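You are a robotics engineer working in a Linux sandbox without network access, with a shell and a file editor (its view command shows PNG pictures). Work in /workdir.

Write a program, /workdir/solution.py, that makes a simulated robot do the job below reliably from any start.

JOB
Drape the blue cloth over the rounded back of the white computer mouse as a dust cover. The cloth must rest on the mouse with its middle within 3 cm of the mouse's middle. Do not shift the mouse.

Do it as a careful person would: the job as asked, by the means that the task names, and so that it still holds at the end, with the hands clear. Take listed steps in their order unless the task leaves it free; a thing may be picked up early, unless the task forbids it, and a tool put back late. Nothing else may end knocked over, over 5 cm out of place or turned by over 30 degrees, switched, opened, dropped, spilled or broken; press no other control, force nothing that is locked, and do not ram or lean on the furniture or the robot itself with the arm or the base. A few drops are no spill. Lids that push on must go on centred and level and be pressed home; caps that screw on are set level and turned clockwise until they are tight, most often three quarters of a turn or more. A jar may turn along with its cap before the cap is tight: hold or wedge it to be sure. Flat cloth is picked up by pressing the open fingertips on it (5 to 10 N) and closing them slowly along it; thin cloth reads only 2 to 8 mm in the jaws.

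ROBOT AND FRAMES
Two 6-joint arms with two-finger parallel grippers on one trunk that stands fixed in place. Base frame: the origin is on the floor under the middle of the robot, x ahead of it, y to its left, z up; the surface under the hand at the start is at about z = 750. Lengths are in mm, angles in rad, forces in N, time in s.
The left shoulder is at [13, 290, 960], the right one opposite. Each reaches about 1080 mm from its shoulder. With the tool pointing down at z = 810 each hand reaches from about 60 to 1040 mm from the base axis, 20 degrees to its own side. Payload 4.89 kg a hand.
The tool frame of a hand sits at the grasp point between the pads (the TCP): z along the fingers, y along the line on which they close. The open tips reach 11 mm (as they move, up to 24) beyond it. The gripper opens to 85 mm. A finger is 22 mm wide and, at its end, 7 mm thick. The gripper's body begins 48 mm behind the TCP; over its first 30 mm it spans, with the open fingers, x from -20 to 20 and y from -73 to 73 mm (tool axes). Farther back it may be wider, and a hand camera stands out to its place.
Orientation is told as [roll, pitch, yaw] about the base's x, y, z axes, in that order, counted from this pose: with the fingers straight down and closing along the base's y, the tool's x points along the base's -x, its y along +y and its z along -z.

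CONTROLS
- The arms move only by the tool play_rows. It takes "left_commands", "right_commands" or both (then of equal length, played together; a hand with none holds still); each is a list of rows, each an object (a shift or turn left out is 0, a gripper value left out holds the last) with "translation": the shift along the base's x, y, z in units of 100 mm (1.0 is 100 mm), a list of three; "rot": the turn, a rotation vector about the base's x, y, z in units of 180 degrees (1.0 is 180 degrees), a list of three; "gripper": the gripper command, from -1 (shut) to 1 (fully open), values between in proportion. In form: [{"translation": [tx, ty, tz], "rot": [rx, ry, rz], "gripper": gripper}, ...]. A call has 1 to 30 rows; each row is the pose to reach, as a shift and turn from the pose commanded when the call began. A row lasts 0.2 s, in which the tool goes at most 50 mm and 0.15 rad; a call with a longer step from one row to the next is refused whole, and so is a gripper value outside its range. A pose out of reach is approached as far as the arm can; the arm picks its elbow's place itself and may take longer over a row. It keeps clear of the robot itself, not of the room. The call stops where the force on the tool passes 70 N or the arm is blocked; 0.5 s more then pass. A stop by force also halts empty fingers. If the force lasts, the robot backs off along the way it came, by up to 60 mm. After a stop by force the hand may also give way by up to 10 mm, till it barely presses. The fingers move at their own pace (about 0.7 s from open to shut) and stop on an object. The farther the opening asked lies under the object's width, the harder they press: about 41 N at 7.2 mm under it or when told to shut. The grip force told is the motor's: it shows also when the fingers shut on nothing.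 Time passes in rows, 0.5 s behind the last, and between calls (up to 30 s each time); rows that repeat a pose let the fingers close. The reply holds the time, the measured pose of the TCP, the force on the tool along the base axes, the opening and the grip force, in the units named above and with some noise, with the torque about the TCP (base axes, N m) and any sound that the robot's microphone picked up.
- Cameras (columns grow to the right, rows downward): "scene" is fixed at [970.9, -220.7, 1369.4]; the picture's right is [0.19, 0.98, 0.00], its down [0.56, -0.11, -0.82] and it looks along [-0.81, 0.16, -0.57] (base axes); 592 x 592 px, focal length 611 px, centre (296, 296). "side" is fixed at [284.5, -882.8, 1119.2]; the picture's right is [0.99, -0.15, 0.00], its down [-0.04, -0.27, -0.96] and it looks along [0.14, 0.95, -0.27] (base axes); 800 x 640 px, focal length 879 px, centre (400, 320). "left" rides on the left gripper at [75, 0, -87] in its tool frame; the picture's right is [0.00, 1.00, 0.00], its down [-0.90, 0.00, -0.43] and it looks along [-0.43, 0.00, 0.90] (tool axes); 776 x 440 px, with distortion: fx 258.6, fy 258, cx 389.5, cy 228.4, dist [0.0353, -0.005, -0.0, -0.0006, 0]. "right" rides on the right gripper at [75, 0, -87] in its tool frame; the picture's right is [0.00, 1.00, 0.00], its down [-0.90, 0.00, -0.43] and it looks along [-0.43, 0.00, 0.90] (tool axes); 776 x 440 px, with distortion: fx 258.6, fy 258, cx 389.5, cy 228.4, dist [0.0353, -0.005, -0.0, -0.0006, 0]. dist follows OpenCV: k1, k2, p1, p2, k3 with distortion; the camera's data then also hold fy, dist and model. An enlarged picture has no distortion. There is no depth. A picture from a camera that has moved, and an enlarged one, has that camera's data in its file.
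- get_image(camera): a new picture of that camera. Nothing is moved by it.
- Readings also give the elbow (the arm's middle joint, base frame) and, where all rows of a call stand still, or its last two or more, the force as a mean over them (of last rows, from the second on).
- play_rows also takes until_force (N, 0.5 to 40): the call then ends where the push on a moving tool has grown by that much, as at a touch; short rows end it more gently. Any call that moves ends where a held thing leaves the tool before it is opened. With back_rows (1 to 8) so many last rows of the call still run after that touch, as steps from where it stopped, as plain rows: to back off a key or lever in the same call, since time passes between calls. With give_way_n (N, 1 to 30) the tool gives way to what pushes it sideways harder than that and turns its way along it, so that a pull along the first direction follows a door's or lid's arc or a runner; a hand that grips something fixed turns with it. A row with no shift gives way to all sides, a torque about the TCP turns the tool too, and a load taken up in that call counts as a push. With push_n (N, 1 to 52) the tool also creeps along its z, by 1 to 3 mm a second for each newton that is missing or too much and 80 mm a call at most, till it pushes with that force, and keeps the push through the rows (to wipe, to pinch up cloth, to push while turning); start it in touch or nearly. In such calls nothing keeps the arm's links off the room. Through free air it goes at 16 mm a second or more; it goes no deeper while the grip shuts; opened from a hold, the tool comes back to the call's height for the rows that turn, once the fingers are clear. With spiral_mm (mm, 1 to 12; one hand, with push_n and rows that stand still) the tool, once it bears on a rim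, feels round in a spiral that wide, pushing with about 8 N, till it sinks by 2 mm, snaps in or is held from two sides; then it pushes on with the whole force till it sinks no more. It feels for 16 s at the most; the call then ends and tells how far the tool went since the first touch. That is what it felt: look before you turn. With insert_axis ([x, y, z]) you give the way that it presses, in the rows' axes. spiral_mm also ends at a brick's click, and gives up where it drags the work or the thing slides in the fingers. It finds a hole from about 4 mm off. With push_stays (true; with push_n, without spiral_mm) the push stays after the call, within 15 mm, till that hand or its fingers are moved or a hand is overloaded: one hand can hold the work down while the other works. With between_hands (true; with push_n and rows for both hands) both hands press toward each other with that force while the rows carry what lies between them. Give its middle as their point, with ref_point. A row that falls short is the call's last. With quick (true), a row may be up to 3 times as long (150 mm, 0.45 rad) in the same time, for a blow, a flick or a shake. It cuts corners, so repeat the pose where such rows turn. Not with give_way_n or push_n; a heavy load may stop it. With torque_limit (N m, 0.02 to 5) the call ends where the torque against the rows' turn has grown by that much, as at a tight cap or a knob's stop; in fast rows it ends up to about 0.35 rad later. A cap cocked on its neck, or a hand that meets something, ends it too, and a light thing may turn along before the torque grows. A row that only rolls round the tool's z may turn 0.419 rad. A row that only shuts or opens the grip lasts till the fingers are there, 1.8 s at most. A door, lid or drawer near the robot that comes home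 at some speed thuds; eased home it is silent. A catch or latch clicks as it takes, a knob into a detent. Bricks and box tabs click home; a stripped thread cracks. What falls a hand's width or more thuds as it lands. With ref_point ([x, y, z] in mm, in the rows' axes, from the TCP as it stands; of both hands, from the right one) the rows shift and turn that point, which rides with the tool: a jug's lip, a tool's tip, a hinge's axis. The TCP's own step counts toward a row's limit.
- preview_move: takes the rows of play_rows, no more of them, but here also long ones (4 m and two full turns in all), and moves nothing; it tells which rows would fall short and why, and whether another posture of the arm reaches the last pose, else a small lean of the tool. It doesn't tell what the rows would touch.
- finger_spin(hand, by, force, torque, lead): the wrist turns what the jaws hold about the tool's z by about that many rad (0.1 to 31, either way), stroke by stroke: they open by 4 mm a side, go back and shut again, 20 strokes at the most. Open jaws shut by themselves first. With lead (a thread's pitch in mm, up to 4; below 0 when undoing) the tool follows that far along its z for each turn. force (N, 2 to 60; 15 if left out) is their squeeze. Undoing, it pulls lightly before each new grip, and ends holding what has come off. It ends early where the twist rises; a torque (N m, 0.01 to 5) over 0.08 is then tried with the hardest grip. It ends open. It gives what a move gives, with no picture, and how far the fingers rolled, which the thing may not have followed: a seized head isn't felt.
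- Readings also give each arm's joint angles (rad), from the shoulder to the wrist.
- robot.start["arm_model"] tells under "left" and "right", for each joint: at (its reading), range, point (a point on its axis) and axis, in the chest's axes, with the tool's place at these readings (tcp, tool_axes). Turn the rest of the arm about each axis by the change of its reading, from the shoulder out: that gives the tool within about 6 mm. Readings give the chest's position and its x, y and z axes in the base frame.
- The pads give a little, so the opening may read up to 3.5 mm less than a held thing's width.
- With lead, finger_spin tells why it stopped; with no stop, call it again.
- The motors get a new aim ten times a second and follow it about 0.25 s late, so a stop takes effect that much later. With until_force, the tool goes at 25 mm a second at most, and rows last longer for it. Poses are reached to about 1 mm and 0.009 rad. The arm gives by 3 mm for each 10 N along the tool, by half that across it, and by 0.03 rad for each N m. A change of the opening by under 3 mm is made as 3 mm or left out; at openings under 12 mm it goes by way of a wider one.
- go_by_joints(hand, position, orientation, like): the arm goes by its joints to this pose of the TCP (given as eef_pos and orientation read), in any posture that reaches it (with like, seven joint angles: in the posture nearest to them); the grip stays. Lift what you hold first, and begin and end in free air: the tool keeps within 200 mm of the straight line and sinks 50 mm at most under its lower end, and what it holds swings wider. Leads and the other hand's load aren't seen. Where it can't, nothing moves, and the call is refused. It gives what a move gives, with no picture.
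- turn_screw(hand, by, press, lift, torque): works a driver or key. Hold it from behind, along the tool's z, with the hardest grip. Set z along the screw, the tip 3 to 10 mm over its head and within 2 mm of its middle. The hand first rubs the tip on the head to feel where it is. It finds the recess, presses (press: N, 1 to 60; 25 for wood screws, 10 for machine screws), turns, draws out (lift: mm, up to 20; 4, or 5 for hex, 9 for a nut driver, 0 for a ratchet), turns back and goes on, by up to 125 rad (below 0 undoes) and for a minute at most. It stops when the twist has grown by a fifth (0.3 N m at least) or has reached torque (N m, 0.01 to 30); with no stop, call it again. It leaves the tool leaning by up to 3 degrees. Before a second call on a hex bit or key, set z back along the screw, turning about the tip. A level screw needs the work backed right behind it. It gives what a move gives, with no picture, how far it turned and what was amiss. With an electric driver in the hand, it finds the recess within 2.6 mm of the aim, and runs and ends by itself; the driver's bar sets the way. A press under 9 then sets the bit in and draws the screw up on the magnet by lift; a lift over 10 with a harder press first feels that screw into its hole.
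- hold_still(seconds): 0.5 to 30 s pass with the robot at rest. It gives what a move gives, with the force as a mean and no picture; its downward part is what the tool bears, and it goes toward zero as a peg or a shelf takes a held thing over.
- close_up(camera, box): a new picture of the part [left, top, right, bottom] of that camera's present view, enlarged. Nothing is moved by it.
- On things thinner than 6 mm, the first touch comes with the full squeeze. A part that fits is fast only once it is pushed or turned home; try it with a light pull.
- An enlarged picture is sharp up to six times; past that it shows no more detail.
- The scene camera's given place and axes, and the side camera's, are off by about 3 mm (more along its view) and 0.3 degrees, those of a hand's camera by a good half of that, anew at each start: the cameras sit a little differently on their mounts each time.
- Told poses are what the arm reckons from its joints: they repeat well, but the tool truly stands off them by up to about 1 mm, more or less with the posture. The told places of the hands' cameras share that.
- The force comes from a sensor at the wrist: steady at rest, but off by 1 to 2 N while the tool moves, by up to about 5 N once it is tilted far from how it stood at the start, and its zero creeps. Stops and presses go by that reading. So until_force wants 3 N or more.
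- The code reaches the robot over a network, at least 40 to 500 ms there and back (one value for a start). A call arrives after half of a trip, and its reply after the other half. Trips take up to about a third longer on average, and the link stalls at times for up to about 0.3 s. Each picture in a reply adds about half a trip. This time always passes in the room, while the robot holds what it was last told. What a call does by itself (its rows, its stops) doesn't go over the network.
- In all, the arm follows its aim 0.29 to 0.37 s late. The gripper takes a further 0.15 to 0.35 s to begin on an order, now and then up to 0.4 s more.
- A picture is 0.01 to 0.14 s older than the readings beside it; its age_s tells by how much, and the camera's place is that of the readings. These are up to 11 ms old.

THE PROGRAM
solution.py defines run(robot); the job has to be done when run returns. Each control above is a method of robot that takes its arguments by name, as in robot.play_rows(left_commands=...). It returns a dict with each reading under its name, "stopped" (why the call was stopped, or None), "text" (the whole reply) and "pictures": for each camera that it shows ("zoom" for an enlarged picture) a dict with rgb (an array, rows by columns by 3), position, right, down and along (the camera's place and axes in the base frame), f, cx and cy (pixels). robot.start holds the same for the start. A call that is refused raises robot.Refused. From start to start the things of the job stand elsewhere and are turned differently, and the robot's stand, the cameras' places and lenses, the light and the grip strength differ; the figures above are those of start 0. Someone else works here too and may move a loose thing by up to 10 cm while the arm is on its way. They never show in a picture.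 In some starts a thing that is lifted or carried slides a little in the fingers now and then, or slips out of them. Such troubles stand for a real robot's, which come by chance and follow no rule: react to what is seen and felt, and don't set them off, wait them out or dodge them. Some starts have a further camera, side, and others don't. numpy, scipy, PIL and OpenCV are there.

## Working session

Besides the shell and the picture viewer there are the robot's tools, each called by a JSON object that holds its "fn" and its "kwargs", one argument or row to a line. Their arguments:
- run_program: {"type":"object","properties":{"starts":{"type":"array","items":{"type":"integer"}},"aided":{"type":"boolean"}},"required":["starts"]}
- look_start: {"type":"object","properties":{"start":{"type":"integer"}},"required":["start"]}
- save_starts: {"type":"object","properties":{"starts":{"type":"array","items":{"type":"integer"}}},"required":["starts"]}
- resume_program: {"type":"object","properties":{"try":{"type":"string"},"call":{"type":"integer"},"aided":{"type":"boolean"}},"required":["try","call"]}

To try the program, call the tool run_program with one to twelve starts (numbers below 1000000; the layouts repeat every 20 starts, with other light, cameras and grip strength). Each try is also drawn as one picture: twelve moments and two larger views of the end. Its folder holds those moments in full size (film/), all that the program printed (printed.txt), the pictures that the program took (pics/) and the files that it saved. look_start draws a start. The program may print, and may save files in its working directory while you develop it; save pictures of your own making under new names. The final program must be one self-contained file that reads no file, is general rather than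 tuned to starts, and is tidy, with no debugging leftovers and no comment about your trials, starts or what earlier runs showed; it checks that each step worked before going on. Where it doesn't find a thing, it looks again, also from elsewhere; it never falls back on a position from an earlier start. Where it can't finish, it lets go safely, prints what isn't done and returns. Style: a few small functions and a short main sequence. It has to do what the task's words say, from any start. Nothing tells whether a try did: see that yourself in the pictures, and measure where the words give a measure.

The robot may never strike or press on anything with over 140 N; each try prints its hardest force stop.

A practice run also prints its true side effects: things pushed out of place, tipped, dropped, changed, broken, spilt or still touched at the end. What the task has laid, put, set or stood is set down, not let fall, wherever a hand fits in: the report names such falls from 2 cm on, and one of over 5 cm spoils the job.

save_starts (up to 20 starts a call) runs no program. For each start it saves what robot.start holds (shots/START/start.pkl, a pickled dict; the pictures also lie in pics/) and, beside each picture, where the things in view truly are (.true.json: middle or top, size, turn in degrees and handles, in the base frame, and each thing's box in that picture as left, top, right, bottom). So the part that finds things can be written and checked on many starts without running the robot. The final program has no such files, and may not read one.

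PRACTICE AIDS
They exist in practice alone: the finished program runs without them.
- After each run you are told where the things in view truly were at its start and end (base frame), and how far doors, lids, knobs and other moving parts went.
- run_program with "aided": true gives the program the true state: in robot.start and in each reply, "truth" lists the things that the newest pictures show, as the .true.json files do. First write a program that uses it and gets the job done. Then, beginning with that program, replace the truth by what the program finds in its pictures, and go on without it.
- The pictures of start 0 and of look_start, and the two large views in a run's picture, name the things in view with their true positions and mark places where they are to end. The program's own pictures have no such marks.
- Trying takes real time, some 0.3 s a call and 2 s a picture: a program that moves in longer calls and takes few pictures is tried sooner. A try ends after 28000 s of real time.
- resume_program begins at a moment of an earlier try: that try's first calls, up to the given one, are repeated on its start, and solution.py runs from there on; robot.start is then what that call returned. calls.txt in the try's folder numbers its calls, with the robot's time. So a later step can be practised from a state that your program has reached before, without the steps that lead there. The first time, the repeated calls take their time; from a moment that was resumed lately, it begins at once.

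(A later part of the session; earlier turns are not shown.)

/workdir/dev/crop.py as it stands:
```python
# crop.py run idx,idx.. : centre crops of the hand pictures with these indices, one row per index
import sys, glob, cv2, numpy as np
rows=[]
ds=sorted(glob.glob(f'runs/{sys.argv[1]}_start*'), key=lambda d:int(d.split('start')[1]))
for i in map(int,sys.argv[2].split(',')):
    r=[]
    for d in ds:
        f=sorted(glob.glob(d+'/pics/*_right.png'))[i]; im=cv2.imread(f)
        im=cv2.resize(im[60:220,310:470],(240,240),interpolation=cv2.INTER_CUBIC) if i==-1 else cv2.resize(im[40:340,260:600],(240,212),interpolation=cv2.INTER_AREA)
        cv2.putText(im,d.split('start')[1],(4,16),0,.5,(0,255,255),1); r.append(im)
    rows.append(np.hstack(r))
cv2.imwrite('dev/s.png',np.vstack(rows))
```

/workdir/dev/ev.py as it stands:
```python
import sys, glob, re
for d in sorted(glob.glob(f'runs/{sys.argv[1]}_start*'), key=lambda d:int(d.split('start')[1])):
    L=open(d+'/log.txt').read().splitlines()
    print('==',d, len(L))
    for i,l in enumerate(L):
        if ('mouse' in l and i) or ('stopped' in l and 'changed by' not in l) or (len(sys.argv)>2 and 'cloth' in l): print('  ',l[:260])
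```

{"fn": "run_program", "kwargs": {
  "starts": [11,12,13,3,5,14,2,4],
  "aided": true
}}

```text
start 11: the program ran to its end; ended at 75 s after 46 calls; force stops 0; side effects: none; picture: runs/009_start11/film.png
truly, at the start (base frame, mm): microfibre cloth middle [404.0, -212.0, 753.0], its own corners [[316.0, -150.0, 757.0], [342.0, -295.0, 753.0], [487.0, -272.0, 756.0], [461.0, -127.0, 753.0]], 100% lying open; computer mouse middle [350.0, 40.0, 762.0], turned -90.0 degrees; power bank button middle [576.0, -584.0, 773.0], slid to -0.0 (shut 0.0, open 2.0); power bank middle [571.0, -556.0, 761.0], turned -20.0 degrees; fisheye lens middle [651.0, -42.0, 835.0], turned -90.0 degrees; right arrow key middle [614.0, 176.0, 759.0], slid to -0.0 (shut 0.0, open 2.0); down arrow key middle [602.0, 191.0, 759.0], slid to -0.0 (shut 0.0, open 2.0); up arrow key middle [610.0, 195.0, 759.0], slid to -0.0 (shut 0.0, open 2.0); left arrow key middle [598.0, 210.0, 759.0], slid to -0.0 (shut 0.0, open 2.0); focus ring middle [651.0, -42.0, 824.0], turned to 60.0 degrees (shut 0.0, open 120.0); right shift key middle [626.0, 195.0, 759.0], slid to -0.0 (shut 0.0, open 2.0); right control key middle [590.0, 227.0, 759.0], slid to -0.0 (shut 0.0, open 2.0); slash key middle [613.0, 223.0, 759.0], slid to -0.0 (shut 0.0, open 2.0); camera antenna middle [638.0, -50.0, 817.0], turned to 1.3 degrees (shut 0.0, open 90.0); enter key middle [645.0, 198.0, 759.0], slid to -0.0 (shut 0.0, open 2.0); right alt key middle [580.0, 247.0, 759.0], slid to -0.0 (shut 0.0, open 2.0)
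truly, at the end (base frame, mm): microfibre cloth middle [329.0, 44.0, 762.0], its own corners [[262.0, 124.0, 757.0], [254.0, -23.0, 753.0], [392.0, -31.0, 754.0], [396.0, 113.0, 753.0]], 97% lying open; computer mouse middle [350.0, 40.0, 762.0], turned -90.0 degrees; left mouse button middle [362.0, 10.0, 763.0], turned to -0.0 degrees (shut 0.0, open 2.0); left control key middle [504.0, 408.0, 759.0], slid to -0.0 (shut 0.0, open 2.0); function key middle [512.0, 391.0, 759.0], slid to -0.0 (shut 0.0, open 2.0); left shift key middle [526.0, 405.0, 759.0], slid to -0.0 (shut 0.0, open 2.0); caps lock key middle [541.0, 418.0, 759.0], slid to -0.0 (shut 0.0, open 2.0); carton lid middle [515.0, 600.0, 761.0], turned -96.0 degrees; menu key middle [520.0, 374.0, 759.0], slid to -0.0 (shut 0.0, open 2.0); tab key middle [557.0, 428.0, 759.0], slid to -0.0 (shut 0.0, open 2.0); letter z key middle [539.0, 377.0, 759.0], slid to -0.0 (shut 0.0, open 2.0); backtick key middle [572.0, 441.0, 759.0], slid to -0.0 (shut 0.0, open 2.0); letter a key middle [552.0, 394.0, 759.0], slid to -0.0 (shut 0.0, open 2.0); letter q key middle [568.0, 407.0, 759.0], slid to -0.0 (shut 0.0, open 2.0); left alt key middle [529.0, 354.0, 759.0], slid to -0.0 (shut 0.0, open 2.0); one key middle [581.0, 423.0, 759.0], slid to -0.0 (shut 0.0, open 2.0)
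truly, parts that move: power bank button slides from 0 (shut) to 2 (open) mm: -0 at the start, -0 to -0 on the way, -0 at the end; right arrow key slides from 0 (shut) to 2 (open) mm: -0 at the start, -0 to -0 on the way, -0 at the end; down arrow key slides from 0 (shut) to 2 (open) mm: -0 at the start, -0 to -0 on the way, -0 at the end; up arrow key slides from 0 (shut) to 2 (open) mm: -0 at the start, -0 to -0 on the way, -0 at the end; left arrow key slides from 0 (shut) to 2 (open) mm: -0 at the start, -0 to -0 on the way, -0 at the end; focus ring turns from 0 (shut) to 120 (open) degrees: 60 at the start, 60 to 60 on the way, 60 at the end; right shift key slides from 0 (shut) to 2 (open) mm: -0 at the start, -0 to -0 on the way, -0 at the end; right control key slides from 0 (shut) to 2 (open) mm: -0 at the start, -0 to -0 on the way, -0 at the end
cloth [ 405. -213.] 21680.0 [152. 151.] mouse [351.  41.] [114.  58.]
cloth [329.  43.] 20400.0 [157. 144.] mouse [349.  42.] [114.  62.]
trouble: no hem of the cloth lies free
cloth [329.  43.] 20308.0 [155. 147.] mouse [349.  42.] [114.  62.]
trouble: no hem of the cloth lies free
cloth [329.  43.] 20312.0 [156. 144.] mouse [349.  42.] [114.  62.]
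trouble: no hem of the cloth lies free
cloth [329.  43.] 20344.0 [156. 144.] mouse [349.  42.] [114.  62.]
trouble: no hem of the cloth lies free
cloth [329.  43.] 20352.0 [156. 144.] mouse [349.  42.] [114.  62.]
trouble: no hem of the cloth lies free

start 12: the program ran to its end; ended at 61 s after 28 calls; force stops 0; side effects: none; picture: runs/009_start12/film.png
truly, at the start (base frame, mm): microfibre cloth middle [404.0, -212.0, 753.0], its own corners [[316.0, -150.0, 757.0], [342.0, -295.0, 753.0], [487.0, -272.0, 756.0], [461.0, -127.0, 753.0]], 100% lying open; computer mouse middle [350.0, 40.0, 762.0], turned -90.0 degrees; caution sign middle [798.0, -394.0, 810.0], turned -136.0 degrees; power bank button middle [576.0, -584.0, 773.0], slid to -0.0 (shut 0.0, open 2.0); power bank middle [571.0, -556.0, 761.0], turned -20.0 degrees; back leaf middle [819.0, -415.0, 810.0], turned to 28.0 degrees (shut 0.0, open 28.0); down arrow key middle [602.0, 191.0, 759.0], slid to -0.0 (shut 0.0, open 2.0); right arrow key middle [614.0, 176.0, 759.0], slid to -0.0 (shut 0.0, open 2.0); fisheye lens middle [651.0, -42.0, 835.0], turned -90.0 degrees; up arrow key middle [610.0, 195.0, 759.0], slid to -0.0 (shut 0.0, open 2.0); left arrow key middle [598.0, 210.0, 759.0], slid to -0.0 (shut 0.0, open 2.0); right shift key middle [626.0, 195.0, 759.0], slid to -0.0 (shut 0.0, open 2.0); right control key middle [590.0, 227.0, 759.0], slid to -0.0 (shut 0.0, open 2.0); focus ring middle [651.0, -42.0, 824.0], turned to 60.0 degrees (shut 0.0, open 120.0); slash key middle [613.0, 223.0, 759.0], slid to -0.0 (shut 0.0, open 2.0); right alt key middle [580.0, 247.0, 759.0], slid to -0.0 (shut 0.0, open 2.0)
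truly, at the end (base frame, mm): microfibre cloth middle [334.0, 43.0, 768.0], its own corners [[276.0, 117.0, 754.0], [271.0, -21.0, 753.0], [394.0, -32.0, 754.0], [398.0, 113.0, 753.0]], 82% lying open; computer mouse middle [350.0, 40.0, 762.0], turned -90.0 degrees; left mouse button middle [362.0, 10.0, 763.0], turned to -0.0 degrees (shut 0.0, open 2.0); left control key middle [504.0, 408.0, 759.0], slid to -0.0 (shut 0.0, open 2.0); function key middle [512.0, 391.0, 759.0], slid to -0.0 (shut 0.0, open 2.0); left shift key middle [526.0, 405.0, 759.0], slid to -0.0 (shut 0.0, open 2.0); caps lock key middle [541.0, 418.0, 759.0], slid to -0.0 (shut 0.0, open 2.0); carton lid middle [515.0, 600.0, 761.0], turned -96.0 degrees; menu key middle [520.0, 374.0, 759.0], slid to -0.0 (shut 0.0, open 2.0); tab key middle [557.0, 428.0, 759.0], slid to -0.0 (shut 0.0, open 2.0); letter z key middle [539.0, 377.0, 759.0], slid to -0.0 (shut 0.0, open 2.0); backtick key middle [572.0, 441.0, 759.0], slid to -0.0 (shut 0.0, open 2.0); letter a key middle [552.0, 394.0, 759.0], slid to -0.0 (shut 0.0, open 2.0); letter q key middle [568.0, 407.0, 759.0], slid to -0.0 (shut 0.0, open 2.0); left alt key middle [529.0, 354.0, 759.0], slid to -0.0 (shut 0.0, open 2.0); one key middle [581.0, 423.0, 759.0], slid to -0.0 (shut 0.0, open 2.0)
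truly, parts that move: power bank button slides from 0 (shut) to 2 (open) mm: -0 at the start, -0 to -0 on the way, -0 at the end; back leaf turns from 0 (shut) to 28 (open) degrees: 28 at the start, 28 to 28 on the way, 28 at the end; down arrow key slides from 0 (shut) to 2 (open) mm: -0 at the start, -0 to -0 on the way, -0 at the end; right arrow key slides from 0 (shut) to 2 (open) mm: -0 at the start, -0 to -0 on the way, -0 at the end; up arrow key slides from 0 (shut) to 2 (open) mm: -0 at the start, -0 to -0 on the way, -0 at the end; left arrow key slides from 0 (shut) to 2 (open) mm: -0 at the start, -0 to -0 on the way, -0 at the end; right shift key slides from 0 (shut) to 2 (open) mm: -0 at the start, -0 to -0 on the way, -0 at the end; right control key slides from 0 (shut) to 2 (open) mm: -0 at the start, -0 to -0 on the way, -0 at the end
cloth [ 404. -213.] 21500.0 [151. 151.] mouse [350.  39.] [114.  60.]
cloth [342.  41.] 16544.0 [157. 129.] mouse [351.  41.] [114.  62.]
done

start 13: the program ran to its end; ended at 60 s after 28 calls; force stops 0; side effects: none; picture: runs/009_start13/film.png
truly, at the start (base frame, mm): microfibre cloth middle [404.0, -212.0, 753.0], its own corners [[316.0, -150.0, 757.0], [342.0, -295.0, 753.0], [487.0, -272.0, 756.0], [461.0, -127.0, 753.0]], 100% lying open; computer mouse middle [350.0, 40.0, 762.0], turned -90.0 degrees; fisheye lens middle [651.0, -42.0, 835.0], turned -90.0 degrees; focus ring middle [651.0, -42.0, 824.0], turned to 60.0 degrees (shut 0.0, open 120.0); camera antenna middle [638.0, -50.0, 817.0], turned to 1.3 degrees (shut 0.0, open 90.0); door camera middle [651.0, -42.0, 792.0], turned -152.0 degrees; right arrow key middle [614.0, 176.0, 759.0], slid to -0.0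 (shut 0.0, open 2.0); caution sign middle [798.0, -394.0, 810.0], turned -136.0 degrees; down arrow key middle [602.0, 191.0, 759.0], slid to -0.0 (shut 0.0, open 2.0); up arrow key middle [610.0, 195.0, 759.0], slid to -0.0 (shut 0.0, open 2.0); rear cover middle [651.0, -42.0, 768.0], turned -152.0 degrees; right shift key middle [626.0, 195.0, 759.0], slid to -0.0 (shut 0.0, open 2.0); left arrow key middle [598.0, 210.0, 759.0], slid to -0.0 (shut 0.0, open 2.0); enter key middle [645.0, 198.0, 759.0], slid to -0.0 (shut 0.0, open 2.0); right control key middle [590.0, 227.0, 759.0], slid to -0.0 (shut 0.0, open 2.0); back leaf middle [819.0, -415.0, 810.0], turned to 28.0 degrees (shut 0.0, open 28.0)
truly, at the end (base frame, mm): microfibre cloth middle [333.0, 41.0, 768.0], its own corners [[276.0, 115.0, 754.0], [274.0, -25.0, 753.0], [389.0, -34.0, 754.0], [396.0, 111.0, 753.0]], 77% lying open; computer mouse middle [350.0, 40.0, 762.0], turned -90.0 degrees; left control key middle [504.0, 408.0, 759.0], slid to -0.0 (shut 0.0, open 2.0); function key middle [512.0, 391.0, 759.0], slid to -0.0 (shut 0.0, open 2.0); left shift key middle [526.0, 405.0, 759.0], slid to -0.0 (shut 0.0, open 2.0); caps lock key middle [541.0, 418.0, 759.0], slid to -0.0 (shut 0.0, open 2.0); carton lid middle [515.0, 600.0, 761.0], turned -96.0 degrees; menu key middle [520.0, 374.0, 759.0], slid to -0.0 (shut 0.0, open 2.0); tab key middle [557.0, 428.0, 759.0], slid to -0.0 (shut 0.0, open 2.0); backtick key middle [572.0, 441.0, 759.0], slid to -0.0 (shut 0.0, open 2.0); letter z key middle [539.0, 377.0, 759.0], slid to -0.0 (shut 0.0, open 2.0); letter a key middle [552.0, 394.0, 759.0], slid to -0.0 (shut 0.0, open 2.0); letter q key middle [568.0, 407.0, 759.0], slid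 to -0.0 (shut 0.0, open 2.0); left alt key middle [529.0, 354.0, 759.0], slid to -0.0 (shut 0.0, open 2.0); one key middle [581.0, 423.0, 759.0], slid to -0.0 (shut 0.0, open 2.0); letter s key middle [561.0, 377.0, 759.0], slid to -0.0 (shut 0.0, open 2.0)
truly, parts that move: focus ring turns from 0 (shut) to 120 (open) degrees: 60 at the start, 60 to 60 on the way, 60 at the end; camera antenna turns from 0 (shut) to 90 (open) degrees: 1.3 at the start, 1.3 to 1.3 on the way, 1.3 at the end; right arrow key slides from 0 (shut) to 2 (open) mm: -0 at the start, -0 to -0 on the way, -0 at the end; down arrow key slides from 0 (shut) to 2 (open) mm: -0 at the start, -0 to -0 on the way, -0 at the end; up arrow key slides from 0 (shut) to 2 (open) mm: -0 at the start, -0 to -0 on the way, -0 at the end; right shift key slides from 0 (shut) to 2 (open) mm: -0 at the start, -0 to -0 on the way, -0 at the end; left arrow key slides from 0 (shut) to 2 (open) mm: -0 at the start, -0 to -0 on the way, -0 at the end; enter key slides from 0 (shut) to 2 (open) mm: -0 at the start, -0 to -0 on the way, -0 at the end
cloth [ 405. -212.] 21304.0 [150. 150.] mouse [352.  40.] [114.  60.]
cloth [345.  40.] 14304.0 [158. 118.] mouse [351.  42.] [114.  62.]
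done

start 3: the program ran to its end; ended at 58 s after 28 calls; force stops 0; side effects: none; picture: runs/009_start3/film.png
truly, at the start (base frame, mm): microfibre cloth middle [404.0, -212.0, 753.0], its own corners [[316.0, -150.0, 757.0], [342.0, -295.0, 753.0], [487.0, -272.0, 756.0], [461.0, -127.0, 753.0]], 100% lying open; computer mouse middle [350.0, 40.0, 762.0], turned -90.0 degrees; fisheye lens middle [651.0, -42.0, 835.0], turned -90.0 degrees; focus ring middle [651.0, -42.0, 824.0], turned to 60.0 degrees (shut 0.0, open 120.0); camera antenna middle [638.0, -50.0, 817.0], turned to 1.3 degrees (shut 0.0, open 90.0); door camera middle [651.0, -42.0, 792.0], turned -152.0 degrees; right arrow key middle [614.0, 176.0, 759.0], slid to -0.0 (shut 0.0, open 2.0); rear cover middle [651.0, -42.0, 768.0], turned -152.0 degrees; right shift key middle [626.0, 195.0, 759.0], slid to -0.0 (shut 0.0, open 2.0); down arrow key middle [602.0, 191.0, 759.0], slid to -0.0 (shut 0.0, open 2.0); enter key middle [645.0, 199.0, 759.0], slid to -0.0 (shut 0.0, open 2.0); up arrow key middle [610.0, 195.0, 759.0], slid to -0.0 (shut 0.0, open 2.0); backslash key middle [665.0, 200.0, 759.0], slid to -0.0 (shut 0.0, open 2.0); plastic grass middle [785.0, 255.0, 830.0], turned -73.0 degrees; left arrow key middle [598.0, 210.0, 759.0], slid to -0.0 (shut 0.0, open 2.0); backspace key middle [681.0, 213.0, 759.0], slid to -0.0 (shut 0.0, open 2.0)
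truly, at the end (base frame, mm): microfibre cloth middle [339.0, 40.0, 768.0], its own corners [[293.0, 123.0, 754.0], [280.0, -20.0, 753.0], [382.0, -44.0, 754.0], [415.0, 98.0, 753.0]], 78% lying open; computer mouse middle [350.0, 40.0, 762.0], turned -90.0 degrees; left control key middle [504.0, 408.0, 759.0], slid to -0.0 (shut 0.0, open 2.0); function key middle [512.0, 391.0, 759.0], slid to -0.0 (shut 0.0, open 2.0); left shift key middle [526.0, 406.0, 759.0], slid to -0.0 (shut 0.0, open 2.0); caps lock key middle [541.0, 418.0, 759.0], slid to -0.0 (shut 0.0, open 2.0); carton lid middle [515.0, 600.0, 761.0], turned -96.0 degrees; menu key middle [520.0, 374.0, 759.0], slid to -0.0 (shut 0.0, open 2.0); tab key middle [557.0, 428.0, 759.0], slid to -0.0 (shut 0.0, open 2.0); backtick key middle [572.0, 441.0, 759.0], slid to -0.0 (shut 0.0, open 2.0); letter z key middle [539.0, 378.0, 759.0], slid to -0.0 (shut 0.0, open 2.0); letter a key middle [552.0, 394.0, 759.0], slid to -0.0 (shut 0.0, open 2.0); letter q key middle [567.0, 407.0, 759.0], slid to -0.0 (shut 0.0, open 2.0); left alt key middle [529.0, 354.0, 759.0], slid to -0.0 (shut 0.0, open 2.0); one key middle [581.0, 424.0, 759.0], slid to -0.0 (shut 0.0, open 2.0); letter s key middle [560.0, 377.0, 759.0], slid to -0.0 (shut 0.0, open 2.0)
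truly, parts that move: focus ring turns from 0 (shut) to 120 (open) degrees: 60 at the start, 60 to 60 on the way, 60 at the end; camera antenna turns from 0 (shut) to 90 (open) degrees: 1.3 at the start, 1.3 to 1.3 on the way, 1.3 at the end; right arrow key slides from 0 (shut) to 2 (open) mm: -0 at the start, -0 to -0 on the way, -0 at the end; right shift key slides from 0 (shut) to 2 (open) mm: -0 at the start, -0 to -0 on the way, -0 at the end; down arrow key slides from 0 (shut) to 2 (open) mm: -0 at the start, -0 to -0 on the way, -0 at the end; enter key slides from 0 (shut) to 2 (open) mm: -0 at the start, -0 to -0 on the way, -0 at the end; up arrow key slides from 0 (shut) to 2 (open) mm: -0 at the start, -0 to -0 on the way, -0 at the end; backslash key slides from 0 (shut) to 2 (open) mm: -0 at the start, -0 to -0 on the way, -0 at the end
cloth [ 403. -214.] 21004.0 [149. 149.] mouse [351.  36.] [114.  58.]
cloth [347.  39.] 16120.0 [161. 118.] mouse [353.  41.] [114.  62.]
done

start 5: the program ran to its end; ended at 55 s after 28 calls; force stops 0; side effects: none; picture: runs/009_start5/film.png
truly, at the start (base frame, mm): microfibre cloth middle [404.0, -212.0, 753.0], its own corners [[316.0, -150.0, 757.0], [342.0, -295.0, 753.0], [487.0, -272.0, 756.0], [461.0, -127.0, 753.0]], 100% lying open; computer mouse middle [350.0, 40.0, 762.0], turned -90.0 degrees; fisheye lens middle [651.0, -42.0, 835.0], turned -90.0 degrees; focus ring middle [651.0, -42.0, 824.0], turned to 60.0 degrees (shut 0.0, open 120.0); camera antenna middle [638.0, -50.0, 817.0], turned to 1.3 degrees (shut 0.0, open 90.0); door camera middle [651.0, -42.0, 792.0], turned -152.0 degrees; right arrow key middle [614.0, 176.0, 759.0], slid to -0.0 (shut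 0.0, open 2.0); right shift key middle [626.0, 195.0, 759.0], slid to -0.0 (shut 0.0, open 2.0); down arrow key middle [602.0, 191.0, 759.0], slid to -0.0 (shut 0.0, open 2.0); enter key middle [645.0, 198.0, 759.0], slid to -0.0 (shut 0.0, open 2.0); up arrow key middle [610.0, 195.0, 759.0], slid to -0.0 (shut 0.0, open 2.0); backslash key middle [666.0, 200.0, 759.0], slid to -0.0 (shut 0.0, open 2.0); plastic grass middle [785.0, 255.0, 830.0], turned -73.0 degrees; left arrow key middle [598.0, 210.0, 759.0], slid to -0.0 (shut 0.0, open 2.0); close-bracket key middle [657.0, 217.0, 759.0], slid to -0.0 (shut 0.0, open 2.0); backspace key middle [681.0, 213.0, 759.0], slid to -0.0 (shut 0.0, open 2.0)
truly, at the end (base frame, mm): microfibre cloth middle [349.0, 42.0, 762.0], its own corners [[274.0, 114.0, 755.0], [283.0, -30.0, 753.0], [419.0, -29.0, 756.0], [413.0, 117.0, 753.0]], 97% lying open; computer mouse middle [350.0, 40.0, 762.0], turned -90.0 degrees; left control key middle [504.0, 408.0, 759.0], slid to -0.0 (shut 0.0, open 2.0); function key middle [512.0, 391.0, 759.0], slid to -0.0 (shut 0.0, open 2.0); left shift key middle [526.0, 405.0, 759.0], slid to -0.0 (shut 0.0, open 2.0); caps lock key middle [541.0, 418.0, 759.0], slid to -0.0 (shut 0.0, open 2.0); carton lid middle [515.0, 600.0, 761.0], turned -96.0 degrees; menu key middle [520.0, 374.0, 759.0], slid to -0.0 (shut 0.0, open 2.0); tab key middle [557.0, 428.0, 759.0], slid to -0.0 (shut 0.0, open 2.0); letter z key middle [539.0, 377.0, 759.0], slid to -0.0 (shut 0.0, open 2.0); backtick key middle [572.0, 441.0, 759.0], slid to -0.0 (shut 0.0, open 2.0); letter a key middle [552.0, 394.0, 759.0], slid to -0.0 (shut 0.0, open 2.0); letter q key middle [568.0, 407.0, 759.0], slid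 to -0.0 (shut 0.0, open 2.0); left alt key middle [529.0, 354.0, 759.0], slid to -0.0 (shut 0.0, open 2.0); one key middle [581.0, 423.0, 759.0], slid to -0.0 (shut 0.0, open 2.0); letter s key middle [561.0, 377.0, 759.0], slid to -0.0 (shut 0.0, open 2.0)
truly, parts that move: focus ring turns from 0 (shut) to 120 (open) degrees: 60 at the start, 60 to 60 on the way, 60 at the end; camera antenna turns from 0 (shut) to 90 (open) degrees: 1.3 at the start, 1.3 to 1.3 on the way, 1.3 at the end; right arrow key slides from 0 (shut) to 2 (open) mm: -0 at the start, -0 to -0 on the way, -0 at the end; right shift key slides from 0 (shut) to 2 (open) mm: -0 at the start, -0 to -0 on the way, -0 at the end; down arrow key slides from 0 (shut) to 2 (open) mm: -0 at the start, -0 to -0 on the way, -0 at the end; enter key slides from 0 (shut) to 2 (open) mm: -0 at the start, -0 to -0 on the way, -0 at the end; up arrow key slides from 0 (shut) to 2 (open) mm: -0 at the start, -0 to -0 on the way, -0 at the end; backslash key slides from 0 (shut) to 2 (open) mm: -0 at the start, -0 to -0 on the way, -0 at the end
cloth [ 404. -212.] 21288.0 [150. 150.] mouse [351.  40.] [114.  62.]
cloth [349.  42.] 19832.0 [150. 144.] mouse [350.  40.] [110.  60.]
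done

start 14: the program ran to its end; ended at 56 s after 28 calls; force stops 0; side effects: none; picture: runs/009_start14/film.png
truly, at the start (base frame, mm): microfibre cloth middle [404.0, -212.0, 753.0], its own corners [[316.0, -150.0, 757.0], [342.0, -295.0, 753.0], [487.0, -272.0, 756.0], [461.0, -127.0, 753.0]], 100% lying open; computer mouse middle [350.0, 40.0, 762.0], turned -90.0 degrees; fisheye lens middle [651.0, -42.0, 835.0], turned -90.0 degrees; focus ring middle [651.0, -42.0, 824.0], turned to 60.0 degrees (shut 0.0, open 120.0); camera antenna middle [638.0, -50.0, 817.0], turned to 1.3 degrees (shut 0.0, open 90.0); right arrow key middle [614.0, 176.0, 759.0], slid to -0.0 (shut 0.0, open 2.0); door camera middle [651.0, -42.0, 792.0], turned -152.0 degrees; down arrow key middle [602.0, 191.0, 759.0], slid to -0.0 (shut 0.0, open 2.0); up arrow key middle [610.0, 195.0, 759.0], slid to -0.0 (shut 0.0, open 2.0); left arrow key middle [598.0, 210.0, 759.0], slid to -0.0 (shut 0.0, open 2.0); right shift key middle [626.0, 195.0, 759.0], slid to -0.0 (shut 0.0, open 2.0); right control key middle [590.0, 227.0, 759.0], slid to -0.0 (shut 0.0, open 2.0); enter key middle [645.0, 198.0, 759.0], slid to -0.0 (shut 0.0, open 2.0); slash key middle [613.0, 223.0, 759.0], slid to -0.0 (shut 0.0, open 2.0); quote key middle [634.0, 222.0, 759.0], slid to -0.0 (shut 0.0, open 2.0); full-stop key middle [605.0, 240.0, 759.0], slid to -0.0 (shut 0.0, open 2.0)
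truly, at the end (base frame, mm): microfibre cloth middle [349.0, 36.0, 762.0], its own corners [[286.0, 118.0, 755.0], [272.0, -26.0, 753.0], [410.0, -43.0, 755.0], [420.0, 103.0, 753.0]], 96% lying open; computer mouse middle [350.0, 40.0, 762.0], turned -90.0 degrees; left mouse button middle [362.0, 10.0, 763.0], turned to -0.0 degrees (shut 0.0, open 2.0); left control key middle [504.0, 408.0, 759.0], slid to -0.0 (shut 0.0, open 2.0); function key middle [512.0, 391.0, 759.0], slid to -0.0 (shut 0.0, open 2.0); left shift key middle [526.0, 405.0, 759.0], slid to -0.0 (shut 0.0, open 2.0); caps lock key middle [541.0, 418.0, 759.0], slid to -0.0 (shut 0.0, open 2.0); carton lid middle [515.0, 600.0, 761.0], turned -96.0 degrees; menu key middle [520.0, 374.0, 759.0], slid to -0.0 (shut 0.0, open 2.0); tab key middle [557.0, 428.0, 759.0], slid to -0.0 (shut 0.0, open 2.0); letter z key middle [539.0, 377.0, 759.0], slid to -0.0 (shut 0.0, open 2.0); backtick key middle [572.0, 441.0, 759.0], slid to -0.0 (shut 0.0, open 2.0); letter a key middle [552.0, 394.0, 759.0], slid to -0.0 (shut 0.0, open 2.0); letter q key middle [568.0, 407.0, 759.0], slid to -0.0 (shut 0.0, open 2.0); left alt key middle [529.0, 354.0, 759.0], slid to -0.0 (shut 0.0, open 2.0); one key middle [581.0, 423.0, 759.0], slid to -0.0 (shut 0.0, open 2.0)
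truly, parts that move: focus ring turns from 0 (shut) to 120 (open) degrees: 60 at the start, 60 to 60 on the way, 60 at the end; camera antenna turns from 0 (shut) to 90 (open) degrees: 1.3 at the start, 1.3 to 1.3 on the way, 1.3 at the end; right arrow key slides from 0 (shut) to 2 (open) mm: -0 at the start, -0 to -0 on the way, -0 at the end; down arrow key slides from 0 (shut) to 2 (open) mm: -0 at the start, -0 to -0 on the way, -0 at the end; up arrow key slides from 0 (shut) to 2 (open) mm: -0 at the start, -0 to -0 on the way, -0 at the end; left arrow key slides from 0 (shut) to 2 (open) mm: -0 at the start, -0 to -0 on the way, -0 at the end; right shift key slides from 0 (shut) to 2 (open) mm: -0 at the start, -0 to -0 on the way, -0 at the end; right control key slides from 0 (shut) to 2 (open) mm: -0 at the start, -0 to -0 on the way, -0 at the end
cloth [ 403. -211.] 21920.0 [153. 152.] mouse [347.  44.] [114.  60.]
cloth [347.  36.] 20604.0 [157. 144.] mouse [345.  39.] [112.  62.]
done

start 2: the program ran to its end; ended at 51 s after 28 calls; force stops 0; side effects: none; picture: runs/009_start2/film.png
truly, at the start (base frame, mm): microfibre cloth middle [404.0, -212.0, 753.0], its own corners [[316.0, -150.0, 757.0], [342.0, -295.0, 753.0], [487.0, -272.0, 756.0], [461.0, -127.0, 753.0]], 100% lying open; computer mouse middle [350.0, 40.0, 762.0], turned -90.0 degrees; fisheye lens middle [651.0, -42.0, 835.0], turned -90.0 degrees; focus ring middle [651.0, -42.0, 824.0], turned to 60.0 degrees (shut 0.0, open 120.0); camera antenna middle [638.0, -50.0, 817.0], turned to 1.3 degrees (shut 0.0, open 90.0); door camera middle [651.0, -42.0, 792.0], turned -152.0 degrees; rear cover middle [651.0, -42.0, 768.0], turned -152.0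 degrees; right arrow key middle [614.0, 176.0, 759.0], slid to -0.0 (shut 0.0, open 2.0); right shift key middle [626.0, 195.0, 759.0], slid to -0.0 (shut 0.0, open 2.0); down arrow key middle [602.0, 191.0, 759.0], slid to -0.0 (shut 0.0, open 2.0); enter key middle [645.0, 198.0, 759.0], slid to -0.0 (shut 0.0, open 2.0); up arrow key middle [610.0, 195.0, 759.0], slid to -0.0 (shut 0.0, open 2.0); backslash key middle [666.0, 200.0, 759.0], slid to -0.0 (shut 0.0, open 2.0); left arrow key middle [598.0, 210.0, 759.0], slid to -0.0 (shut 0.0, open 2.0); backspace key middle [681.0, 213.0, 759.0], slid to -0.0 (shut 0.0, open 2.0); close-bracket key middle [657.0, 217.0, 759.0], slid to -0.0 (shut 0.0, open 2.0)
truly, at the end (base frame, mm): microfibre cloth middle [338.0, 36.0, 762.0], its own corners [[278.0, 122.0, 755.0], [257.0, -23.0, 753.0], [393.0, -47.0, 755.0], [414.0, 96.0, 753.0]], 97% lying open; computer mouse middle [350.0, 40.0, 762.0], turned -90.0 degrees; left control key middle [504.0, 408.0, 759.0], slid to -0.0 (shut 0.0, open 2.0); function key middle [512.0, 391.0, 759.0], slid to -0.0 (shut 0.0, open 2.0); left shift key middle [526.0, 405.0, 759.0], slid to -0.0 (shut 0.0, open 2.0); caps lock key middle [541.0, 418.0, 759.0], slid to -0.0 (shut 0.0, open 2.0); carton lid middle [515.0, 600.0, 761.0], turned -96.0 degrees; menu key middle [520.0, 374.0, 759.0], slid to -0.0 (shut 0.0, open 2.0); tab key middle [557.0, 428.0, 759.0], slid to -0.0 (shut 0.0, open 2.0); letter z key middle [539.0, 377.0, 759.0], slid to -0.0 (shut 0.0, open 2.0); backtick key middle [572.0, 441.0, 759.0], slid to -0.0 (shut 0.0, open 2.0); letter a key middle [552.0, 394.0, 759.0], slid to -0.0 (shut 0.0, open 2.0); letter q key middle [568.0, 407.0, 759.0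], slid to -0.0 (shut 0.0, open 2.0); left alt key middle [529.0, 354.0, 759.0], slid to -0.0 (shut 0.0, open 2.0); one key middle [581.0, 423.0, 759.0], slid to -0.0 (shut 0.0, open 2.0); letter s key middle [561.0, 377.0, 759.0], slid to -0.0 (shut 0.0, open 2.0)
truly, parts that move: focus ring turns from 0 (shut) to 120 (open) degrees: 60 at the start, 60 to 60 on the way, 60 at the end; camera antenna turns from 0 (shut) to 90 (open) degrees: 1.3 at the start, 1.3 to 1.3 on the way, 1.3 at the end; right arrow key slides from 0 (shut) to 2 (open) mm: -0 at the start, -0 to -0 on the way, -0 at the end; right shift key slides from 0 (shut) to 2 (open) mm: -0 at the start, -0 to -0 on the way, -0 at the end; down arrow key slides from 0 (shut) to 2 (open) mm: -0 at the start, -0 to -0 on the way, -0 at the end; enter key slides from 0 (shut) to 2 (open) mm: -0 at the start, -0 to -0 on the way, -0 at the end; up arrow key slides from 0 (shut) to 2 (open) mm: -0 at the start, -0 to -0 on the way, -0 at the end; backslash key slides from 0 (shut) to 2 (open) mm: -0 at the start, -0 to -0 on the way, -0 at the end
cloth [ 402. -213.] 21496.0 [152. 150.] mouse [348.  40.] [114.  60.]
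cloth [336.  35.] 20224.0 [156. 143.] mouse [350.  39.] [114.  62.]
done

start 4: the program ran to its end; ended at 55 s after 28 calls; force stops 0; side effects: none; picture: runs/009_start4/film.png
truly, at the start (base frame, mm): microfibre cloth middle [404.0, -212.0, 753.0], its own corners [[316.0, -150.0, 757.0], [342.0, -295.0, 753.0], [487.0, -272.0, 756.0], [461.0, -127.0, 753.0]], 100% lying open; computer mouse middle [350.0, 40.0, 762.0], turned -90.0 degrees; fisheye lens middle [651.0, -42.0, 835.0], turned -90.0 degrees; focus ring middle [651.0, -42.0, 824.0], turned to 60.0 degrees (shut 0.0, open 120.0); camera antenna middle [638.0, -50.0, 817.0], turned to 1.3 degrees (shut 0.0, open 90.0); power bank button middle [576.0, -584.0, 773.0], slid to -0.0 (shut 0.0, open 2.0); power bank middle [571.0, -556.0, 761.0], turned -20.0 degrees; right arrow key middle [614.0, 176.0, 759.0], slid to -0.0 (shut 0.0, open 2.0); down arrow key middle [602.0, 191.0, 759.0], slid to -0.0 (shut 0.0, open 2.0); up arrow key middle [610.0, 195.0, 759.0], slid to -0.0 (shut 0.0, open 2.0); left arrow key middle [598.0, 210.0, 759.0], slid to -0.0 (shut 0.0, open 2.0); right shift key middle [626.0, 195.0, 759.0], slid to -0.0 (shut 0.0, open 2.0); door camera middle [651.0, -42.0, 792.0], turned -152.0 degrees; right control key middle [590.0, 227.0, 759.0], slid to -0.0 (shut 0.0, open 2.0); enter key middle [645.0, 198.0, 759.0], slid to -0.0 (shut 0.0, open 2.0); slash key middle [613.0, 223.0, 759.0], slid to -0.0 (shut 0.0, open 2.0)
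truly, at the end (base frame, mm): microfibre cloth middle [334.0, 39.0, 761.0], its own corners [[272.0, 123.0, 756.0], [254.0, -22.0, 753.0], [390.0, -43.0, 755.0], [408.0, 102.0, 753.0]], 97% lying open; computer mouse middle [350.0, 40.0, 762.0], turned -90.0 degrees; left control key middle [504.0, 408.0, 759.0], slid to -0.0 (shut 0.0, open 2.0); function key middle [512.0, 391.0, 759.0], slid to -0.0 (shut 0.0, open 2.0); left shift key middle [526.0, 405.0, 759.0], slid to -0.0 (shut 0.0, open 2.0); caps lock key middle [541.0, 418.0, 759.0], slid to -0.0 (shut 0.0, open 2.0); carton lid middle [515.0, 600.0, 761.0], turned -96.0 degrees; menu key middle [520.0, 374.0, 759.0], slid to -0.0 (shut 0.0, open 2.0); tab key middle [557.0, 428.0, 759.0], slid to -0.0 (shut 0.0, open 2.0); letter z key middle [539.0, 377.0, 759.0], slid to -0.0 (shut 0.0, open 2.0); backtick key middle [572.0, 441.0, 759.0], slid to -0.0 (shut 0.0, open 2.0); letter a key middle [552.0, 394.0, 759.0], slid to -0.0 (shut 0.0, open 2.0); letter q key middle [568.0, 407.0, 759.0], slid to -0.0 (shut 0.0, open 2.0); left alt key middle [529.0, 354.0, 759.0], slid to -0.0 (shut 0.0, open 2.0); one key middle [581.0, 423.0, 759.0], slid to -0.0 (shut 0.0, open 2.0); letter s key middle [561.0, 377.0, 759.0], slid to -0.0 (shut 0.0, open 2.0)
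truly, parts that move: focus ring turns from 0 (shut) to 120 (open) degrees: 60 at the start, 60 to 60 on the way, 60 at the end; camera antenna turns from 0 (shut) to 90 (open) degrees: 1.3 at the start, 1.3 to 1.3 on the way, 1.3 at the end; power bank button slides from 0 (shut) to 2 (open) mm: -0 at the start, -0 to -0 on the way, -0 at the end; right arrow key slides from 0 (shut) to 2 (open) mm: -0 at the start, -0 to -0 on the way, -0 at the end; down arrow key slides from 0 (shut) to 2 (open) mm: -0 at the start, -0 to -0 on the way, -0 at the end; up arrow key slides from 0 (shut) to 2 (open) mm: -0 at the start, -0 to -0 on the way, -0 at the end; left arrow key slides from 0 (shut) to 2 (open) mm: -0 at the start, -0 to -0 on the way, -0 at the end; right shift key slides from 0 (shut) to 2 (open) mm: -0 at the start, -0 to -0 on the way, -0 at the end
cloth [ 403. -213.] 21732.0 [152. 151.] mouse [349.  42.] [116.  62.]
cloth [333.  38.] 20412.0 [155. 144.] mouse [347.  41.] [112.  62.]
done
```

```bash
cd /workdir; python3 dev/ev.py 009; python3 dev/crop.py 009 -2,-1
```

```text
== runs/009_start2 28
== runs/009_start3 28
== runs/009_start4 28
== runs/009_start5 28
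== runs/009_start11 46
== runs/009_start12 28
== runs/009_start13 28
== runs/009_start14 28
```

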